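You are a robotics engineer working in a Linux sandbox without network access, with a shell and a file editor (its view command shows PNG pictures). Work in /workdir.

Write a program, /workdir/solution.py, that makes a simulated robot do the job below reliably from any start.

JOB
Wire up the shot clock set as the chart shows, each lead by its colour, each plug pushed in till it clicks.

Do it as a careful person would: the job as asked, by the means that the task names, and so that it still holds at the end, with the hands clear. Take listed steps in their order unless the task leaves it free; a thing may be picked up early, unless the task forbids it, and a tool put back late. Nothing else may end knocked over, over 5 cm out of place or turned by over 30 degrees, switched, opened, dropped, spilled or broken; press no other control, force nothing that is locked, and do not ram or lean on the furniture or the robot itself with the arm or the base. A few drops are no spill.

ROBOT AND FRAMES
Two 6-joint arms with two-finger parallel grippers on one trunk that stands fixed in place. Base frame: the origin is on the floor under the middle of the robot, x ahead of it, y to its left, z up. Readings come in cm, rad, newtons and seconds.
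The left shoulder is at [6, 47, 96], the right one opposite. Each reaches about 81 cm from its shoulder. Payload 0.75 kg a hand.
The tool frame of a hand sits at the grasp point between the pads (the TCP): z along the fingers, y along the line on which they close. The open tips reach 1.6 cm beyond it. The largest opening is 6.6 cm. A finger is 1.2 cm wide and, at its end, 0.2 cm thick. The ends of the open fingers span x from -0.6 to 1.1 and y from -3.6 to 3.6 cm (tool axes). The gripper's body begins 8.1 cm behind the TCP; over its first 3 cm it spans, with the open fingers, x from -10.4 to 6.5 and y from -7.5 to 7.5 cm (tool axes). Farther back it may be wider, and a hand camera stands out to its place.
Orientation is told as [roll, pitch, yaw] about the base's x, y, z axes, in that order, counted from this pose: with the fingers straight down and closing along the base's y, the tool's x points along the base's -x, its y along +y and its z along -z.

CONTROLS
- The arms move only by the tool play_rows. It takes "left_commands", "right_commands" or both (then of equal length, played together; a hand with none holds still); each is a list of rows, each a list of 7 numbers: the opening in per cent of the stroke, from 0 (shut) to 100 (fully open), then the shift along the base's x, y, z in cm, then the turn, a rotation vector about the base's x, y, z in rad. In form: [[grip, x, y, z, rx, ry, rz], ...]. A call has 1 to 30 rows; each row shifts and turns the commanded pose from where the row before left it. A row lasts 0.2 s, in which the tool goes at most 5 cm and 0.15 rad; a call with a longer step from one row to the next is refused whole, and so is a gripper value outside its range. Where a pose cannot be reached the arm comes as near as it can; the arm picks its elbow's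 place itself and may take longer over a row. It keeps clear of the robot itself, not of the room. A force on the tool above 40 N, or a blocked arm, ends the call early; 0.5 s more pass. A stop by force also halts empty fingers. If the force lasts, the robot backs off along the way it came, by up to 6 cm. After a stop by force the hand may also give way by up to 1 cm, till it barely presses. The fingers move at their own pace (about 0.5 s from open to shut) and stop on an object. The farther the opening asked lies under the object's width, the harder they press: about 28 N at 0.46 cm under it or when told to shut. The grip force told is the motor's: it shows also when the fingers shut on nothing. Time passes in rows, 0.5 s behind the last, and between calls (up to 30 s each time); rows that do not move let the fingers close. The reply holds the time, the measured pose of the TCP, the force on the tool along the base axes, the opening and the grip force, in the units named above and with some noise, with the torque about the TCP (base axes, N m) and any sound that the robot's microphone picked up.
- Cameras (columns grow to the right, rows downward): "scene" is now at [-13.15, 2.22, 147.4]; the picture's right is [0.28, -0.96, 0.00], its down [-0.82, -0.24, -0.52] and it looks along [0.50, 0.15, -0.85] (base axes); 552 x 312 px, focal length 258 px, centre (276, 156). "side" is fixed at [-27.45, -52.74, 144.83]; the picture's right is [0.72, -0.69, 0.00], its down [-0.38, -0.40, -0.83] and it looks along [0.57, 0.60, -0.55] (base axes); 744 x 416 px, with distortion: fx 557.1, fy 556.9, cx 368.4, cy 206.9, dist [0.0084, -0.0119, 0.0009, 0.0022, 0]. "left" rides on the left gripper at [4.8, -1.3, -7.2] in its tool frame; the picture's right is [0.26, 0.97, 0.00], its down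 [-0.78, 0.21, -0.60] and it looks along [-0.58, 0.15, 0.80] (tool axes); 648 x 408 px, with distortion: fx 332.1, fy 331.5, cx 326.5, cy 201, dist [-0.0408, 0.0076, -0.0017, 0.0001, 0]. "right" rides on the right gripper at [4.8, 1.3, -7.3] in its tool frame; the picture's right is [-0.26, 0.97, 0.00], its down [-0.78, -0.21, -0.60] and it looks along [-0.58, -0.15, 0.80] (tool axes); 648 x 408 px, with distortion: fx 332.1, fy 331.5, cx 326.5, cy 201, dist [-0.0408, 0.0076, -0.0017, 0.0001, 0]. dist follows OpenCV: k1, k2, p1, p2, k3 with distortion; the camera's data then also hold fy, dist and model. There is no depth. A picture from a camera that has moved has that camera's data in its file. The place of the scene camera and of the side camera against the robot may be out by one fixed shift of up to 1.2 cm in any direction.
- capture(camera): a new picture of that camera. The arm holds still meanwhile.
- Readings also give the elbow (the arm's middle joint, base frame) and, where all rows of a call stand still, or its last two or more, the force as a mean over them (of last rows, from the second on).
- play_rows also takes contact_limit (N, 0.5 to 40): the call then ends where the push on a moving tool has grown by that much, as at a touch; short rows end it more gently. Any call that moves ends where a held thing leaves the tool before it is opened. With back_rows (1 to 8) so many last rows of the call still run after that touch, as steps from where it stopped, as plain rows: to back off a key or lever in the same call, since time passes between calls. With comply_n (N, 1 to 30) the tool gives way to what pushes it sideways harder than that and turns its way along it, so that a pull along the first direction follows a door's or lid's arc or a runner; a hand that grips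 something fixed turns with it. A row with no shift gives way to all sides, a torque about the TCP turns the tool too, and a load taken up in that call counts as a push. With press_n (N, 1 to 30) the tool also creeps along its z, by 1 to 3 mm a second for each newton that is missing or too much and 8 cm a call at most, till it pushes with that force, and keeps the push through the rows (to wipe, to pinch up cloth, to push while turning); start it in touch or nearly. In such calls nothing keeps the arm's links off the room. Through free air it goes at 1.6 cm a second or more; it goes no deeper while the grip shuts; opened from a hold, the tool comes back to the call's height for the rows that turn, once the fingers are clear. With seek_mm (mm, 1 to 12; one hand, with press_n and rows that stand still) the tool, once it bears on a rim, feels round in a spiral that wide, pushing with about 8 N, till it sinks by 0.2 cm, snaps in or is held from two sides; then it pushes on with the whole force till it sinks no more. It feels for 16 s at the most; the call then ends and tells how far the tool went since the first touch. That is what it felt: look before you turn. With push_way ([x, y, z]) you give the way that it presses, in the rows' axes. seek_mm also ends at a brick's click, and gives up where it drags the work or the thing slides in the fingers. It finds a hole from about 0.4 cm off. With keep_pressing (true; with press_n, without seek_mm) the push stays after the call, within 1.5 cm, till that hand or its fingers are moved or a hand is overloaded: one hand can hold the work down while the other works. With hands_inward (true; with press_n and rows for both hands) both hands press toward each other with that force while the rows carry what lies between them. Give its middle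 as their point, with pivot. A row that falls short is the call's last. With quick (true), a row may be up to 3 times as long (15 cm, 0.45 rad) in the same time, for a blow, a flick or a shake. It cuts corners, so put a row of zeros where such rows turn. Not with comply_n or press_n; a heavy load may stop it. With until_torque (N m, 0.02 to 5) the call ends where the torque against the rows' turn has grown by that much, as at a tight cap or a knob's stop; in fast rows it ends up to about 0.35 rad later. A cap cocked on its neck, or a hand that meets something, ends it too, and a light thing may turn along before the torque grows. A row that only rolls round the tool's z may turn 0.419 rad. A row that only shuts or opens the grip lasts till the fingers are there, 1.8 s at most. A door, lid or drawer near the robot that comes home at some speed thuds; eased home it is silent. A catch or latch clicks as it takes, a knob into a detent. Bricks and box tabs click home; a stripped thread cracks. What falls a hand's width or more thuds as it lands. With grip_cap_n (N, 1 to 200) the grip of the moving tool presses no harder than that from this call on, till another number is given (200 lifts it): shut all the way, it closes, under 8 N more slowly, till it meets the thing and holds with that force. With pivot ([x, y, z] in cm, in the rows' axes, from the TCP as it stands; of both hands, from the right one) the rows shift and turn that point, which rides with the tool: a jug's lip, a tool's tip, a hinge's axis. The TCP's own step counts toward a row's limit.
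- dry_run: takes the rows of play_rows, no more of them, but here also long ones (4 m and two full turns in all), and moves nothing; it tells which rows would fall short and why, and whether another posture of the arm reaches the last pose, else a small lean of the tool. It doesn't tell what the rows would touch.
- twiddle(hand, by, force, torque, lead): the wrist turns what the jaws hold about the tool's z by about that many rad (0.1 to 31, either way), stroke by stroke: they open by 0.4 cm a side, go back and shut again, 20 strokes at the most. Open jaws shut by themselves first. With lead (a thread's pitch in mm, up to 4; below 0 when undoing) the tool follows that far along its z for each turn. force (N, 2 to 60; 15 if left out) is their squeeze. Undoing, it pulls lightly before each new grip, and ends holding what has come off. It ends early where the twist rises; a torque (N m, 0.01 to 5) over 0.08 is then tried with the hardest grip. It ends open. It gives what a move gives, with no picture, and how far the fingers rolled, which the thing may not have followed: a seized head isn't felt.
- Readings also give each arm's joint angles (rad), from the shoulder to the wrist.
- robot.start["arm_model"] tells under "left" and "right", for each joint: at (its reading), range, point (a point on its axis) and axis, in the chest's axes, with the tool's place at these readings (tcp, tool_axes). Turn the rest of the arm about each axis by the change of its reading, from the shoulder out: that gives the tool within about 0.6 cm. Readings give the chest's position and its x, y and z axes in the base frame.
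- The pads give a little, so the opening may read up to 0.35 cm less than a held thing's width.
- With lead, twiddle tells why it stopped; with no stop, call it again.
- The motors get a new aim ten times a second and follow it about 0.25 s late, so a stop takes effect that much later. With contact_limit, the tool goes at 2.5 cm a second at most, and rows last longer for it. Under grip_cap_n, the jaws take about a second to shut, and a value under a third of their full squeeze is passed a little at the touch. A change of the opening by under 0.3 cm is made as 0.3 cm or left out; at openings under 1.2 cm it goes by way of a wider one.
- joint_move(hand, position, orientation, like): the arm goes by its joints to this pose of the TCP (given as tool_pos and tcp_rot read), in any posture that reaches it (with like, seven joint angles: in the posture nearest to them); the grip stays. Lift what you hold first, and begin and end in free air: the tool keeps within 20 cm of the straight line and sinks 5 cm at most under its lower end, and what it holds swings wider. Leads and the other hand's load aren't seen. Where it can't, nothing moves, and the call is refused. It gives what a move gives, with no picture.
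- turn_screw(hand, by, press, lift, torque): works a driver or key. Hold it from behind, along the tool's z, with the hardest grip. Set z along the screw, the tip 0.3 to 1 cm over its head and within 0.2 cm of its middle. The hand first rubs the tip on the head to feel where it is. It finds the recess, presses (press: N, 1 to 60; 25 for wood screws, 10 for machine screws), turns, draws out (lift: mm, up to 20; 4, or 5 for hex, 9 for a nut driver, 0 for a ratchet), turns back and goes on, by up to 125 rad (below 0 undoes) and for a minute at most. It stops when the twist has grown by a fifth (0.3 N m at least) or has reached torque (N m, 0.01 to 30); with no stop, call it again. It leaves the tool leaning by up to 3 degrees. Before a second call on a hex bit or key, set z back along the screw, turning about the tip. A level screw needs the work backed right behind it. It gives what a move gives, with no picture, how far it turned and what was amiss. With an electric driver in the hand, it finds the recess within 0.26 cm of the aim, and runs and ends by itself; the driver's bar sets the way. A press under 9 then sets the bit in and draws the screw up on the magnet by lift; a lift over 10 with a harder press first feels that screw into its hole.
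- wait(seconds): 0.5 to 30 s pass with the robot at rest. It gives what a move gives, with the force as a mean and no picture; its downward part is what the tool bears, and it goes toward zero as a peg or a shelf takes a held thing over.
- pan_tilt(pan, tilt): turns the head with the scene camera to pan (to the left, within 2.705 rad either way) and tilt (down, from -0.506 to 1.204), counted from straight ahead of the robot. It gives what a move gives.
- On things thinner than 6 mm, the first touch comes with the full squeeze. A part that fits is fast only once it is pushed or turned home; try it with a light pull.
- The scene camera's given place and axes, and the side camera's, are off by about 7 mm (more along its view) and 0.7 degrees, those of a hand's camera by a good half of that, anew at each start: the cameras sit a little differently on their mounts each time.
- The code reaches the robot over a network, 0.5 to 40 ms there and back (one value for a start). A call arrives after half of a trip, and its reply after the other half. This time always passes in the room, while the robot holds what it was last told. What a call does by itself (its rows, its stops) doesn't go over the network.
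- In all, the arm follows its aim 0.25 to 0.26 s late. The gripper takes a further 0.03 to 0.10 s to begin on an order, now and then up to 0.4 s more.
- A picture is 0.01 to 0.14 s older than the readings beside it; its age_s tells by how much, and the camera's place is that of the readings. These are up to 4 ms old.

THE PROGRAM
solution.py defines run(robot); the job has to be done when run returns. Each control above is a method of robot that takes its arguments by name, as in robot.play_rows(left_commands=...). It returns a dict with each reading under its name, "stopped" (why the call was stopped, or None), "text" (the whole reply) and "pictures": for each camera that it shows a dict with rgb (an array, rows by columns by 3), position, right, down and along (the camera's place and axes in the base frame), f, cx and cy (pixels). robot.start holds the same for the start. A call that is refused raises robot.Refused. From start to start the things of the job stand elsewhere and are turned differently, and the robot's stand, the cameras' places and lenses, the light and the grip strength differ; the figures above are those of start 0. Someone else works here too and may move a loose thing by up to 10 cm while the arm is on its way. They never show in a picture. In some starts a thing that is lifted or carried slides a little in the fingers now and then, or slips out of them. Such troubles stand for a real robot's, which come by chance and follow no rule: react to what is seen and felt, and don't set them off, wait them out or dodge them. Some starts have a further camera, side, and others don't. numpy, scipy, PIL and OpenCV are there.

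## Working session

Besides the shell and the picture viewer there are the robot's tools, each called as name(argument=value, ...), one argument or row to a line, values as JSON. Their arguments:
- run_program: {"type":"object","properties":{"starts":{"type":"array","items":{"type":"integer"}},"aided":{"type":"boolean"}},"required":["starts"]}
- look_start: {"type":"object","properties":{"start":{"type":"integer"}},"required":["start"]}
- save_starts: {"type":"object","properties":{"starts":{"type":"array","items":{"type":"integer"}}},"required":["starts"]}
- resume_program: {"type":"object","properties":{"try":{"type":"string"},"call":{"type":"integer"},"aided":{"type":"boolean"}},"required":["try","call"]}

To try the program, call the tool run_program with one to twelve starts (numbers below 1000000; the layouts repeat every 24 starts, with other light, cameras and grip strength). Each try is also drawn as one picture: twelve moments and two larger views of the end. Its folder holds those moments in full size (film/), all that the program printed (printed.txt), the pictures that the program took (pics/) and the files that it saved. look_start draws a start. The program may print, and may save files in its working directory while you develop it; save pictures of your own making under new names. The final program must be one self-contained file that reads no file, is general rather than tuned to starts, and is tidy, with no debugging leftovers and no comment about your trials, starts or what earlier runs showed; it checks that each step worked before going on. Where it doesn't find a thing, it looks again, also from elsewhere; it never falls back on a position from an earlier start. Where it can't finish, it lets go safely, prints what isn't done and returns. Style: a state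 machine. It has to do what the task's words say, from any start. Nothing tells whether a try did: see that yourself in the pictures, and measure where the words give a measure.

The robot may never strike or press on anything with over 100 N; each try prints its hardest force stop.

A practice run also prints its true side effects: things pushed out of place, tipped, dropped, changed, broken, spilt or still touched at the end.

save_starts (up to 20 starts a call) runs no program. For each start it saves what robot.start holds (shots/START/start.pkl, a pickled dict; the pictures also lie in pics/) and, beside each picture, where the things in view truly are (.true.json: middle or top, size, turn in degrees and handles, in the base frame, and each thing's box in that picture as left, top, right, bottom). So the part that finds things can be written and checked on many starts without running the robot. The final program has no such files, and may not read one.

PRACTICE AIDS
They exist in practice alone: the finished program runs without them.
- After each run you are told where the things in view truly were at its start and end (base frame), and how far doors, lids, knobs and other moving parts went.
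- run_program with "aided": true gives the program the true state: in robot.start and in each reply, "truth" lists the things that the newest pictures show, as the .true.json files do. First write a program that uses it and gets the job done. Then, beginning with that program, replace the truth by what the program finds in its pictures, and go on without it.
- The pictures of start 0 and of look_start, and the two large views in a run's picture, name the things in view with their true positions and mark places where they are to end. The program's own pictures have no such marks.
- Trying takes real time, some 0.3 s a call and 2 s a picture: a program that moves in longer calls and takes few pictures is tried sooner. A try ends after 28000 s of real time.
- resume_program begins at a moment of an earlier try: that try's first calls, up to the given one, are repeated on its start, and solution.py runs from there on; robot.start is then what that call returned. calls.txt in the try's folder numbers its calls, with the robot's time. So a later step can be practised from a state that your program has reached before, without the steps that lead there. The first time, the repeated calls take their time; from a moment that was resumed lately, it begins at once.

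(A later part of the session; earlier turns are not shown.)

run_program(
  starts=[48,51,52,55,56,57,58,59,60,61,62,63],
  aided=true,
)

```text
start 48: the program ran to its end; ended at 1315 s after 571 calls; force stops 0; side effects: none; picture: runs/027_start48/film.png
truly, at the start (base frame, cm): blue lead middle [30.7, 30.5, 73.5]; blue plug middle [30.4, 47.3, 73.7], turned 26.0 degrees; blue plug middle [34.4, 47.1, 73.7], turned -22.0 degrees; red lead middle [23.5, 20.9, 73.4]; red plug middle [23.5, 37.7, 73.7], turned 7.0 degrees; red plug middle [27.5, 37.5, 73.7], turned -2.0 degrees; yellow lead middle [34.4, 20.3, 73.6]; yellow plug middle [39.9, 34.1, 73.8], turned -51.0 degrees; yellow plug middle [38.0, 37.6, 73.7], turned 74.0 degrees; white lead middle [30.7, -20.2, 74.3]; white plug middle [35.1, -5.6, 74.8], turned -3.0 degrees; game horn middle [47.8, 37.1, 79.8], turned -87.0 degrees; possession arrow middle [50.8, -25.8, 79.8], turned -87.0 degrees; shot clock middle [48.6, 21.2, 80.8], turned -87.0 degrees; hand switch board middle [30.9, -17.4, 73.5], turned -93.0 degrees
truly, at the end (base frame, cm): blue lead middle [29.9, 6.4, 75.2]; blue plug middle [45.0, 16.3, 77.6], turned 90.0 degrees; blue plug middle [46.9, -4.8, 77.6], turned -76.0 degrees; red lead middle [26.5, 25.5, 74.2]; red plug middle [23.8, 37.9, 73.7], turned 156.0 degrees; red plug middle [44.0, 36.8, 77.6], turned 90.0 degrees; yellow lead middle [39.3, -11.7, 76.2]; yellow plug middle [47.5, 7.2, 77.6], turned 82.0 degrees; yellow plug middle [47.1, -26.1, 77.6], turned -87.0 degrees; white lead middle [32.2, -19.4, 74.8]; white plug middle [46.5, -10.8, 77.6], turned -93.0 degrees; game horn middle [49.0, 37.1, 79.8], turned -87.0 degrees; possession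 arrow middle [52.1, -25.8, 79.8], turned -87.0 degrees; shot clock middle [49.8, 21.1, 80.8], turned -87.0 degrees; hand switch board middle [30.9, -17.4, 73.5], turned -93.0 degrees
grasp, clock HORN: there is no room to grip the plug
grasp, clock HORN: there is no room to grip the plug
grasp, clock HORN: there is no room to grip the plug
grasp, clock HORN: there is no room to grip the plug
grasp, clock HORN: there is no room to grip the plug
grasp, clock HORN: there is no room to grip the plug
grasp, clock HORN: there is no room to grip the plug
grasp, clock HORN: there is no room to grip the plug
grasp, clock HORN: there is no room to grip the plug
Not done: clock HORN (red)

start 51: the simulator could not run this start; take another

start 52: the program ran to its end; ended at 1098 s after 475 calls; force stops 0; side effects: none; picture: runs/027_start52/film.png
truly, at the start (base frame, cm): blue lead middle [19.3, 18.1, 69.5]; blue plug middle [24.1, 32.8, 73.7], turned -30.0 degrees; blue plug middle [28.0, 31.4, 73.7], turned -24.0 degrees; red lead middle [29.7, 23.5, 73.4]; red plug middle [31.6, 40.2, 73.8], turned -9.0 degrees; red plug middle [35.6, 39.5, 73.7], turned -10.0 degrees; yellow lead middle [39.2, 22.8, 73.4]; yellow plug middle [42.8, 39.2, 73.7], turned -3.0 degrees; yellow plug middle [46.7, 38.2, 73.7], turned -5.0 degrees; white lead middle [39.1, -22.3, 74.3]; white plug middle [42.1, -7.3, 74.8], turned 2.0 degrees; hand switch middle [35.1, -7.5, 75.3], turned -88.0 degrees; hand switch board middle [39.0, -19.4, 73.5], turned -88.0 degrees; game console middle [56.5, -2.0, 77.3], turned -91.0 degrees; game horn middle [57.2, 37.5, 79.8], turned -91.0 degrees; shot clock set board middle [56.7, 4.5, 73.5], turned -91.0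 degrees
truly, at the end (base frame, cm): blue lead middle [36.4, 6.8, 75.5]; blue plug middle [52.2, -4.9, 77.6], turned 86.0 degrees; red lead middle [40.4, 25.5, 75.6]; red plug middle [53.4, 37.5, 77.6], turned -89.0 degrees; red plug middle [53.0, 26.1, 77.6], turned 86.0 degrees; yellow lead middle [43.3, -11.4, 76.1]; yellow plug middle [51.5, -25.4, 77.6], turned -91.0 degrees; yellow plug middle [52.4, 7.1, 77.6], turned 60.0 degrees; white lead middle [39.6, -20.9, 74.8]; white plug middle [52.1, -10.9, 77.6], turned -91.0 degrees; game horn middle [58.4, 37.5, 79.8], turned -91.0 degrees; possession arrow middle [56.5, -25.5, 79.8], turned -91.0 degrees; hand switch board middle [39.0, -19.4, 73.5], turned -88.0 degrees; shot clock middle [57.8, 21.5, 80.8], turned -92.0 degrees
All plugs are home.

start 55: the simulator could not run this start; take another

start 56: the simulator could not run this start; take another

start 57: the simulator could not run this start; take another

start 58: the program did not end by itself; ended at 1321 s after 609 calls; force stops 0; side effects: clock blue lead a is still touched; picture: runs/027_start58/film.png
truly, at the start (base frame, cm): blue lead middle [26.6, 11.5, 72.6]; blue plug middle [29.5, 28.0, 73.7], turned -20.0 degrees; blue plug middle [33.5, 27.0, 73.7], turned -14.0 degrees; red lead middle [38.7, 14.8, 73.4]; red plug middle [37.9, 31.5, 73.7], turned 8.0 degrees; red plug middle [41.9, 31.6, 73.7], turned 12.0 degrees; yellow lead middle [45.2, 14.4, 73.5]; yellow plug middle [45.8, 31.1, 73.7], turned -5.0 degrees; yellow plug middle [49.8, 30.9, 73.7], turned 6.0 degrees; white lead middle [41.3, -27.3, 74.3]; white plug middle [45.9, -12.8, 74.8], turned -4.0 degrees; hand switch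 middle [38.9, -12.3, 75.3], turned -94.0 degrees; game horn middle [61.1, 32.6, 79.8], turned -92.0 degrees; shot clock middle [60.6, 16.6, 80.8], turned -92.0 degrees; hand switch board middle [41.5, -24.5, 73.5], turned -94.0 degrees; game console middle [60.0, -6.9, 77.3], turned -92.0 degrees
truly, at the end (base frame, cm): blue lead middle [39.3, 1.6, 75.0]; blue plug middle [55.2, 12.3, 77.6], turned -91.0 degrees; blue plug middle [55.3, -9.8, 77.6], turned 82.0 degrees; red lead middle [38.7, 14.8, 73.3]; red plug middle [37.9, 31.5, 73.7], turned 1.0 degrees; red plug middle [41.9, 31.6, 73.7], turned 0.0 degrees; yellow lead middle [36.4, -13.7, 73.8]; yellow plug middle [22.8, -7.0, 59.2], turned -117.0 degrees; yellow plug middle [54.5, -30.2, 77.6], turned -92.0 degrees; white lead middle [41.6, -25.3, 75.0]; white plug middle [55.1, -15.8, 77.6], turned -91.0 degrees; shot clock middle [61.0, 16.6, 80.8], turned -92.0 degrees; shot clock set board middle [60.7, -0.4, 73.5], turned -92.0 degrees; game console middle [60.6, -6.9, 77.3], turned -91.0 degrees; game horn middle [61.5, 32.6, 79.8], turned -92.0 degrees; hand switch middle [38.9, -12.2, 75.3], turned -94.0 degrees
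search, console ARROW: no yellow plug is found that can be gripped
search, console ARROW: no yellow plug is found that can be gripped
search, console ARROW: no yellow plug is found that can be gripped
search, console ARROW: no yellow plug is found that can be gripped

start 59: the program ran to its end; ended at 1191 s after 550 calls; force stops 0; side effects: none; picture: runs/027_start59/film.png
truly, at the start (base frame, cm): blue lead middle [27.6, 13.5, 73.4]; blue plug middle [25.3, 30.1, 73.7], turned 15.0 degrees; blue plug middle [29.3, 30.5, 73.7], turned 21.0 degrees; red lead middle [33.4, 14.4, 73.5]; red plug middle [33.0, 31.2, 73.7], turned -173.0 degrees; red plug middle [37.0, 31.1, 73.7], turned 176.0 degrees; yellow lead middle [40.9, 17.0, 73.5]; yellow plug middle [40.5, 33.7, 73.7], turned 67.0 degrees; yellow plug middle [44.5, 33.7, 73.7], turned 110.0 degrees; white lead middle [35.2, -27.2, 74.3]; white plug middle [38.2, -12.3, 74.8], turned 2.0 degrees; hand switch middle [31.2, -12.5, 75.3], turned -88.0 degrees; game console middle [53.9, -3.2, 77.3], turned -92.0 degrees; shot clock set board middle [54.2, 3.2, 73.5], turned -92.0 degrees; game horn middle [54.8, 36.2, 79.8], turned -92.0 degrees; hand switch board middle [35.1, -24.4, 73.5], turned -88.0 degrees
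truly, at the end (base frame, cm): blue lead middle [37.2, 4.8, 74.9]; blue plug middle [50.2, -6.0, 77.6], turned -95.0 degrees; blue plug middle [50.6, 15.9, 77.6], turned 86.0 degrees; red lead middle [37.3, 26.6, 75.1]; red plug middle [50.9, 24.8, 77.6], turned 87.0 degrees; red plug middle [51.2, 36.3, 77.6], turned 87.0 degrees; yellow lead middle [44.7, -13.1, 74.7]; yellow plug middle [49.2, -26.7, 77.6], turned -91.0 degrees; yellow plug middle [51.2, 6.0, 77.6], turned -88.0 degrees; white lead middle [39.7, -23.1, 75.2]; white plug middle [49.7, -12.0, 77.6], turned -95.0 degrees; game horn middle [56.2, 36.2, 79.8], turned -92.0 degrees; hand switch board middle [35.1, -24.3, 73.5], turned -88.0 degrees; possession arrow middle [54.2, -26.8, 79.8], turned -91.0 degrees; shot clock middle [55.8, 20.2, 80.8], turned -92.0 degrees
grasp, arrow INPUT: the right arm fell short
dock, arrow INPUT: the tip missed the hole
dock, arrow INPUT: the tip missed the hole
grasp, console ARROW: something is in the way of the fingers
All plugs are home.

start 60: the program ran to its end; ended at 1235 s after 599 calls; force stops 0; side effects: none; picture: runs/027_start60/film.png
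truly, at the start (base frame, cm): blue lead middle [24.6, 18.6, 73.4]; blue plug middle [24.7, 35.6, 73.7], turned -8.0 degrees; red lead middle [29.5, 20.5, 73.4]; red plug middle [28.3, 37.3, 73.7], turned 177.0 degrees; red plug middle [32.3, 37.3, 73.7], turned 178.0 degrees; yellow lead middle [35.7, 20.5, 73.5]; yellow plug middle [35.1, 37.3, 73.7], turned -22.0 degrees; yellow plug middle [39.1, 37.3, 73.7], turned 12.0 degrees; white lead middle [29.1, -21.2, 74.3]; white plug middle [34.9, -7.1, 74.8], turned -9.0 degrees; hand switch middle [27.9, -6.0, 75.3], turned -99.0 degrees; game console middle [49.2, -0.1, 77.3], turned -88.0 degrees; game horn middle [47.6, 39.3, 79.8], turned -88.0 degrees; hand switch board middle [29.5, -18.4, 73.5], turned -99.0 degrees; shot clock set board middle [49.0, 6.4, 73.5], turned -88.0 degrees; shot clock middle [48.1, 23.3, 80.8], turned -88.0 degrees
truly, at the end (base frame, cm): blue lead middle [32.4, 13.3, 75.7]; blue plug middle [45.7, -3.2, 77.6], turned -89.0 degrees; red lead middle [32.8, 24.4, 75.2]; red plug middle [44.3, 27.6, 77.6], turned 92.0 degrees; yellow lead middle [33.2, -7.1, 75.7]; yellow plug middle [45.9, -23.7, 77.6], turned -89.0 degrees; yellow plug middle [45.5, 8.8, 77.6], turned -92.0 degrees; white lead middle [30.9, -18.7, 75.0]; white plug middle [45.7, -9.2, 77.6], turned -89.0 degrees; game horn middle [49.0, 39.4, 79.8], turned -88.0 degrees; shot clock middle [49.6, 23.4, 80.8], turned -87.0 degrees; possession arrow middle [50.9, -23.6, 79.8], turned -88.0 degrees; hand switch board middle [29.5, -18.4, 73.5], turned -99.0 degrees
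grasp, clock INPUT: something is in the way of the fingers
grasp, clock INPUT: something is in the way of the fingers
grasp, clock INPUT: the left arm was stopped: stopped in row 3 (left hand): the held thing left the tool; the commanded pose is now the measured one
dock, horn INPUT: the tip missed the hole
dock, horn INPUT: the tip missed the hole
All plugs are home.

start 61: the simulator could not run this start; take another

start 62: the simulator could not run this start; take another

start 63: the program did not end by itself; ended at 595 s after 328 calls; force stops 0; side effects: clock yellow lead b is still touched; picture: runs/027_start63/film.png
truly, at the start (base frame, cm): blue lead middle [27.3, 15.4, 73.4]; blue plug middle [24.8, 32.0, 73.7], turned 17.0 degrees; blue plug middle [28.8, 32.5, 73.7], turned 24.0 degrees; red lead middle [33.3, 16.5, 73.5]; red plug middle [32.8, 33.2, 73.7], turned -66.0 degrees; red plug middle [36.8, 33.2, 73.7], turned 14.0 degrees; yellow lead middle [43.7, 18.1, 73.4]; yellow plug middle [43.3, 34.8, 73.7], turned 10.0 degrees; yellow plug middle [47.3, 34.8, 73.7], turned 8.0 degrees; white lead middle [38.0, -32.9, 74.3]; white plug middle [41.3, -18.0, 74.8], turned 1.0 degrees; hand switch middle [34.3, -18.1, 75.3], turned -89.0 degrees; game console middle [57.3, -7.4, 77.3], turned -91.0 degrees; shot clock set board middle [57.5, -0.9, 73.5], turned -91.0 degrees; shot clock middle [57.6, 16.1, 80.8], turned -91.0 degrees; game horn middle [58.0, 32.1, 79.8], turned -91.0 degrees
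truly, at the end (base frame, cm): blue lead middle [29.8, 3.9, 74.5]; blue plug middle [21.8, 30.5, 73.8], turned 14.0 degrees; blue plug middle [52.4, -10.3, 77.6], turned 34.0 degrees; red lead middle [34.3, 13.8, 73.4]; red plug middle [32.6, 33.1, 73.8], turned 6.0 degrees; red plug middle [38.7, 27.2, 73.7], turned -169.0 degrees; yellow lead middle [42.1, -15.3, 75.8]; yellow plug middle [51.9, -30.8, 77.6], turned -91.0 degrees; yellow plug middle [40.8, 5.8, 79.5], turned -85.0 degrees; white lead middle [42.2, -28.3, 75.3]; white plug middle [52.3, -16.3, 77.6], turned -91.0 degrees; shot clock set board middle [57.8, -0.9, 73.5], turned -91.0 degrees; shot clock middle [57.8, 16.1, 80.8], turned -91.0 degrees; game console middle [57.7, -7.4, 77.3], turned -91.0 degrees; hand switch middle [34.3, -18.0, 75.3], turned -90.0 degrees; game horn middle [58.2, 32.1, 79.8], turned -91.0 degrees
```

```bash
cd /workdir; free -m; cat /sys/fs/cgroup/memory.max /sys/fs/cgroup/memory.events /sys/fs/cgroup/memory.peak /sys/fs/cgroup/cpu.max 2>&1; df -h . | tail -1; ls -d runs/027*; ls -la --time-style=full-iso runs/027_start*/log.txt; for d in runs/027*; do tail -1 $d/log.txt | cut -c1-100; done; ls runs/027_start51
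```

```text
               total        used        free      shared  buff/cache   available
Mem:            3984         287        3751          13         140        3697
Swap:              0           0           0
cat: /sys/fs/cgroup/memory.max: No such file or directory
cat: /sys/fs/cgroup/memory.events: No such file or directory
cat: /sys/fs/cgroup/memory.peak: No such file or directory
cat: /sys/fs/cgroup/cpu.max: No such file or directory
/dev/vda        252G  4.2G   78G   6% /
runs/027_start48
runs/027_start51
runs/027_start52
runs/027_start55
runs/027_start56
runs/027_start57
runs/027_start58
runs/027_start59
runs/027_start60
runs/027_start61
runs/027_start62
runs/027_start63
-rw-r--r-- 1 agent agent 90643 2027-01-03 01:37:33.188276397 +0000 runs/027_start48/log.txt
-rw-r--r-- 1 agent agent 21864 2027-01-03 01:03:32.000201794 +0000 runs/027_start51/log.txt
-rw-r--r-- 1 agent agent 74625 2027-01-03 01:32:36.120265540 +0000 runs/027_start52/log.txt
-rw-r--r-- 1 agent agent 47937 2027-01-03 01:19:00.220235719 +0000 runs/027_start55/log.txt
-rw-r--r-- 1 agent agent 24206 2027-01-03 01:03:34.880201899 +0000 runs/027_start56/log.txt
-rw-r--r-- 1 agent agent 21528 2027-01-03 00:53:26.312179656 +0000 runs/027_start57/log.txt
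-rw-r--r-- 1 agent agent 69955 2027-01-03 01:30:12.428260288 +0000 runs/027_start58/log.txt
-rw-r--r-- 1 agent agent 89675 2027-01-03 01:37:54.228277166 +0000 runs/027_start59/log.txt
-rw-r--r-- 1 agent agent 93224 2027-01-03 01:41:41.932285489 +0000 runs/027_start60/log.txt
-rw-r--r-- 1 agent agent 31177 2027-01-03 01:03:34.872201899 +0000 runs/027_start61/log.txt
-rw-r--r-- 1 agent agent 48626 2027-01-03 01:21:32.768241295 +0000 runs/027_start62/log.txt
-rw-r--r-- 1 agent agent 45122 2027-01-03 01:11:40.204219637 +0000 runs/027_start63/log.txt
#571 END real 3197 cpu 269
#147     stroke 4.8 (12, -12, 12)
#475 END real 2866 cpu 179
#316       cand 1.64 0 0.85 [21.19 36.64 74.06] [ 1.31  1.05 85.52]
#149       tip [ 2.54 -0.06 -0.02] yellow[48.2, -27.2, 77.6]/90 posses[54.0, -27.1, 79.8]/-89.0
#152       near 1.58 [-0.07  0.03  0.01] 0.92
#608       tip [ 2.29 -0.03 -0.07] blue p[55.0, 12.3, 77.6]/91 shot c[61.0, 16.6, 80.8]/-92.0 shot c
#550 END real 3218 cpu 211
#599 END real 3428 cpu 234
#206     follow left 3 [ 41.  29. 114. -13.  67. 145.] miss [ 0.18 -0.11 -0.22] [-0.14 -0.13  0.31  
#322 SCOUT clock INPUT left
#327     follow left 4 [ 61.  41.  84. -38.  51.  90.] miss [ 0.06 -0.18  0.4 ] [-0.05 -0.47  0.02  
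log.txt
pics
printed.txt
solution.py
```

```bash
cd /workdir; python3 dev/seat.py runs/027_start48 runs/027_start52 runs/027_start58 runs/027_start59 runs/027_start60 runs/027_start63 | tr -d "'" | sed -E 's/\| 3:[^|]* ([-0-9]+:[0-9.]+ [-0-9]+:[0-9.]+ [-0-9]+:[0-9.]+ SNAP)/| .. \1/'
```

```text
runs/027_start48
  #47 DOCK console SWITCH right miss 0 | .. 7:2.5 8:2.7 8:3.0 SNAP 7:3.2 6:3.2 | dev (49.9, -2.3, -87.0) -> (50.2, -2.3, -87.0) | 3.04
  #128 DOCK arrow INPUT right miss 0 | .. 3:2.6 3:2.8 3:2.8 SNAP 3:2.9 3:3.0 | dev (51.1, -25.7, -87.0) -> (51.2, -25.7, -87.0) | 3.04
  #205 DOCK console CLOCK right miss 0 | .. 5:2.4 6:2.5 6:2.7 SNAP 6:2.9 5:3.0 | dev (50.3, -2.3, -86.0) -> (50.5, -2.2, -86.0) | 3.02
  #282 DOCK console ARROW left miss 0 | .. 6:3.8 6:4.0 5:4.1 SNAP 5:4.3 | dev (50.5, -2.2, -86.0) -> (51.3, -2.2, -89.0) | 2.92
  #320 REGRIP console ARROW left miss 0 | 3:2.7 3:2.8 4:2.9 6:3.0 6:3.1 7:3.8 2:3.9 3:3.8 5:3.9 6:4.1 5:4.1 | dev (51.4, -2.3, -89.0) -> (52.1, -2.1, -93.0) | 2.93 2.92 3.01
  #383 DOCK clock INPUT left miss 0 | .. 6:3.0 5:3.2 5:3.3 SNAP 5:3.5 4:3.6 | dev (49.4, 21.1, -87.0) -> (49.6, 21.1, -87.0) | 3.1
  #436 DOCK horn INPUT left miss 0 | .. 4:3.1 5:3.3 6:3.5 SNAP 6:3.7 5:3.7 | dev (48.8, 37.1, -87.0) -> (49.0, 37.1, -87.0) | 3.02
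runs/027_start52
  #46 DOCK console SWITCH right miss 0 | .. 7:2.3 7:2.5 7:2.7 SNAP 7:2.9 6:3.0 | dev (56.5, -2.0, -91.0) -> (56.7, -2.0, -91.0) | 3.04
  #128 DOCK arrow INPUT right miss 0 | .. 6:2.6 6:2.9 6:3.1 SNAP 6:3.2 5:3.3 | dev (55.9, -25.4, -91.0) -> (56.1, -25.5, -91.0) | 3.03
  #208 DOCK console CLOCK right miss 0 | .. 6:2.8 6:3.0 6:3.2 SNAP 6:3.4 6:3.4 | dev (56.8, -2.0, -91.0) -> (57.0, -2.0, -91.0) | 3.06
  #264 DOCK console ARROW left miss 0 | .. 4:2.4 4:2.6 4:2.8 SNAP 4:3.1 2:3.1 | dev (57.0, -2.0, -91.0) -> (57.1, -2.0, -91.0) | 3.02
  #318 DOCK clock INPUT left miss 0 | .. 4:2.6 4:2.8 5:3.0 SNAP 4:3.3 3:3.3 | dev (57.2, 21.5, -91.0) -> (57.3, 21.5, -91.0) | 3.03
  #370 DOCK horn INPUT left miss 0 | .. 7:2.7 7:2.9 7:3.1 SNAP 7:3.3 5:3.4 | dev (57.7, 37.5, -91.0) -> (58.2, 37.5, -91.0) | 3.
  #425 DOCK clock HORN left miss 0 | .. 7:2.5 7:2.7 7:2.9 SNAP 8:3.1 6:3.2 | dev (57.6, 21.5, -91.0) -> (57.8, 21.5, -92.0) | 3.01
runs/027_start58
  #47 DOCK console SWITCH right miss 0 | .. 7:2.4 8:2.6 8:2.8 SNAP 8:3.0 7:3.0 | dev (60.0, -6.9, -92.0) -> (60.2, -6.9, -92.0) | 3.03
  #170 DOCK arrow INPUT right miss 0 | .. 6:2.6 5:2.8 5:3.1 SNAP 5:3.3 4:3.4 | dev (59.1, -30.4, -92.0) -> (59.3, -30.4, -92.0) | 3.05
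  #249 DOCK console CLOCK right miss 0 | .. 7:2.7 7:3.0 7:3.1 SNAP 7:3.3 6:3.3 | dev (60.3, -6.9, -91.0) -> (60.5, -6.9, -91.0) | 3.03
  #585 DOCK clock INPUT left miss 0 | 3:1.4 3:1.9 3:2.0 4:2.0 5:2.1 6:2.3 | dev (60.9, 16.6, -92.0) -> (61.0, 16.6, -92.0) | 
runs/027_start59
  #47 DOCK console SWITCH right miss 0 | .. 4:2.8 5:3.0 6:3.2 SNAP 5:3.4 4:3.4 | dev (53.9, -3.2, -92.0) -> (54.1, -3.3, -91.0) | 3.07
  #136 DOCK arrow INPUT right miss 2 | .. 8:2.6 8:2.9 7:3.1 SNAP 7:3.3 6:3.4 | dev (53.1, -26.7, -92.0) -> (53.5, -26.8, -91.0) | 3.07
  #252 DOCK console CLOCK right miss 0 | .. 6:2.6 6:3.0 5:3.1 SNAP 5:3.3 4:3.3 | dev (54.3, -3.3, -91.0) -> (54.4, -3.2, -91.0) | 3.
  #320 DOCK console ARROW left miss 0 | .. 4:3.5 4:3.6 5:4.0 SNAP 3:4.1 3:4.2 | dev (54.4, -3.2, -91.0) -> (55.3, -3.5, -95.0) | 2.97
  #387 DOCK clock INPUT left miss 0 | .. 7:2.8 8:3.0 8:3.2 SNAP 8:3.4 7:3.5 | dev (55.0, 20.2, -91.0) -> (55.3, 20.2, -91.0) | 3.05
  #441 DOCK horn INPUT left miss 0 | .. 6:3.2 6:3.3 7:3.5 SNAP 7:3.7 6:3.8 | dev (55.6, 36.2, -91.0) -> (55.9, 36.2, -92.0) | 3.02
  #496 DOCK clock HORN left miss 0 | .. 8:2.9 8:3.0 9:3.2 SNAP 8:3.5 8:3.6 | dev (55.5, 20.2, -91.0) -> (55.8, 20.2, -92.0) | 3.07
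runs/027_start60
  #47 DOCK console SWITCH right miss 0 | .. 7:2.6 7:2.8 7:3.0 SNAP 7:3.1 6:3.2 | dev (49.2, -0.1, -88.0) -> (49.4, -0.1, -88.0) | 2.99
  #126 DOCK arrow INPUT right miss 0 | .. 7:2.8 7:3.0 7:3.2 SNAP 7:3.3 7:3.4 | dev (49.9, -23.6, -88.0) -> (50.2, -23.6, -88.0) | 3.01
  #182 DOCK console CLOCK left miss 0 | .. 6:2.5 6:2.7 6:2.9 SNAP 6:3.1 5:3.3 | dev (49.5, -0.1, -87.0) -> (49.8, -0.2, -86.0) | 3.06
  #241 DOCK console ARROW left miss 0 | .. 4:3.9 5:4.0 6:3.6 SNAP 6:3.7 6:3.8 | dev (49.8, -0.2, -86.0) -> (50.5, -0.2, -89.0) | 3.02
  #348 DOCK clock INPUT left miss 0 | .. 8:2.6 8:2.8 8:2.9 SNAP 9:3.2 7:3.3 | dev (48.7, 23.3, -88.0) -> (49.1, 23.3, -86.0) | 3.05
  #454 DOCK horn INPUT left miss 2 | .. 9:2.8 10:3.0 9:3.2 SNAP 10:3.4 9:3.5 | dev (48.3, 39.3, -88.0) -> (48.8, 39.3, -88.0) | 3.03
  #547 DOCK clock HORN left miss 0 | .. 6:3.0 6:3.2 7:3.4 SNAP 7:3.5 7:3.6 | dev (49.4, 23.4, -87.0) -> (49.6, 23.4, -87.0) | 3.04
runs/027_start63
  #47 DOCK console SWITCH right miss 0 | .. 6:2.3 6:2.5 6:2.8 SNAP 6:3.0 4:3.1 | dev (57.3, -7.4, -91.0) -> (57.4, -7.4, -91.0) | 3.07
  #126 DOCK arrow INPUT right miss 0 | .. 7:2.6 6:2.9 5:3.0 SNAP 5:3.2 5:3.3 | dev (56.6, -30.9, -91.0) -> (56.9, -30.9, -91.0) | 2.96
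  #205 DOCK console CLOCK right miss 0 | .. 4:2.5 4:2.7 4:2.6 SNAP 5:2.8 4:2.9 | dev (57.6, -7.4, -91.0) -> (57.7, -7.4, -91.0) | 3.03
```

```bash
cd /workdir && ls && wc -l src/*.py dev/debug.py && cat dev/debug.py && cat dev/build.sh && free -m && (dmesg 2>/dev/null | tail -5)
```

```text
__pycache__
dev
old
pics
runs
shots
solution.py
src
start0
  138 src/10_geometry.py
  137 src/20_camera.py
  218 src/30_face.py
  195 src/40_plug.py
  215 src/50_arm.py
  238 src/60_room.py
  530 src/70_job.py
   51 dev/debug.py
 1722 total


# ---- development only
import pickle as _pk, time as _tm
np.set_printoptions(precision=2, suppress=True, linewidth=200)
_LOG = open('log.txt', 'w')
_SPY = []; _TRUTH = []
def _truth(job):
    dev = {'horn': 'game horn', 'clock': 'shot clock', 'console': 'game console', 'arrow': 'possession arrow'}[device_of(job.socket)]
    m = job.calibration.socket(job.socket)[:3, 3]
    return ' '.join('%s%s/%s' % (t['name'][:6], t['centre'], t.get('yaw') if 'plug' not in t['name'] else t.get('tilt')) for t in _TRUTH if dev[-5:] in t['name'] or (t['name'] == job.colour + ' plug' and np.linalg.norm(t['centre'] - m) < 7))
def dbg(*a): print('#%d' % len(_SPY[0].calls) if _SPY else '', *a, file=_LOG, flush=True)
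def _eul(p): return Rotation.from_matrix(p[:3, :3]).as_euler('xyz', degrees=True)
class _Spy:
    def __init__(s, r):
        s.r = r; s.start = r.start; s.Refused = r.Refused; s.calls = []; s.old = []
        if 'RESUME' in globals():
            s.start, old = _pk.load(open('/workdir/runs/%s/calls.pkl' % RESUME[0], 'rb')); s.old = old[:RESUME[1]]
    def __getattr__(s, n):
        def f(**k):
            if len(s.calls) < len(s.old):
                c = s.old[len(s.calls)]; assert c[0] == n, (len(s.calls), c[0], n); s.calls.append(c); e = dict(c[2])
                if 'refused' in e: raise s.Refused(e['refused'])
                e['pictures'] = {c: {**p, 'rgb': cv2.imdecode(p['rgb'], 1)} for c, p in e['pictures'].items()}
                return e
            try: d = getattr(s.r, n)(**k)
            except s.Refused as x:
                s.calls.append((n, k, {'refused': str(x)})); dbg('REFUSED', n, x); raise
            e = dict(d)
            if 'pictures' in e: e['pictures'] = {c: {**p, 'rgb': cv2.imencode('.png', np.ascontiguousarray(p['rgb']))[1]} for c, p in e['pictures'].items()}
            s.calls.append((n, k, e))
            if d.get('truth'): _TRUTH[:] = d['truth']
            if d.get('heard'): dbg('HEARD', d['heard'])
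            if d.get('stopped'): dbg('STOPPED', d['stopped'])
            return d
        return f
_VIEWS = {}; _T0 = _tm.time()
_look = Arm.look
def _spy_look(a):
    v = _look(a); _VIEWS[len(_SPY[0].calls)] = (v, a.mount, a.opening, a.survey.frame(), a.side); return v
Arm.look = _spy_look
_run = run
def run(robot):
    spy = _Spy(robot); _SPY.append(spy)
    try: _run(spy)
    except Exception:
        import traceback; dbg(traceback.format_exc()); raise
    finally:
        dbg('END real', round(_tm.time() - _T0), 'cpu', round(_tm.process_time()))
        _pk.dump((spy.start, spy.calls), open('calls.pkl', 'wb'))
        _pk.dump({k: dict({n: x for n, x in v.__dict__.items() if n in ('pose', 'focal', 'centre', 'dist', 'size', 'joints')}, mount=m, opening=o, frame=f, side=s) for k, (v, m, o, f, s) in _VIEWS.items()}, open('views.pkl', 'wb'))
#!/bin/sh
cd /workdir; cat src/[1-8]*.py "$@" > solution.py; python3 -m py_compile solution.py
               total        used        free      shared  buff/cache   available
Mem:            3984         303        3723          13         163        3681
Swap:              0           0           0
```

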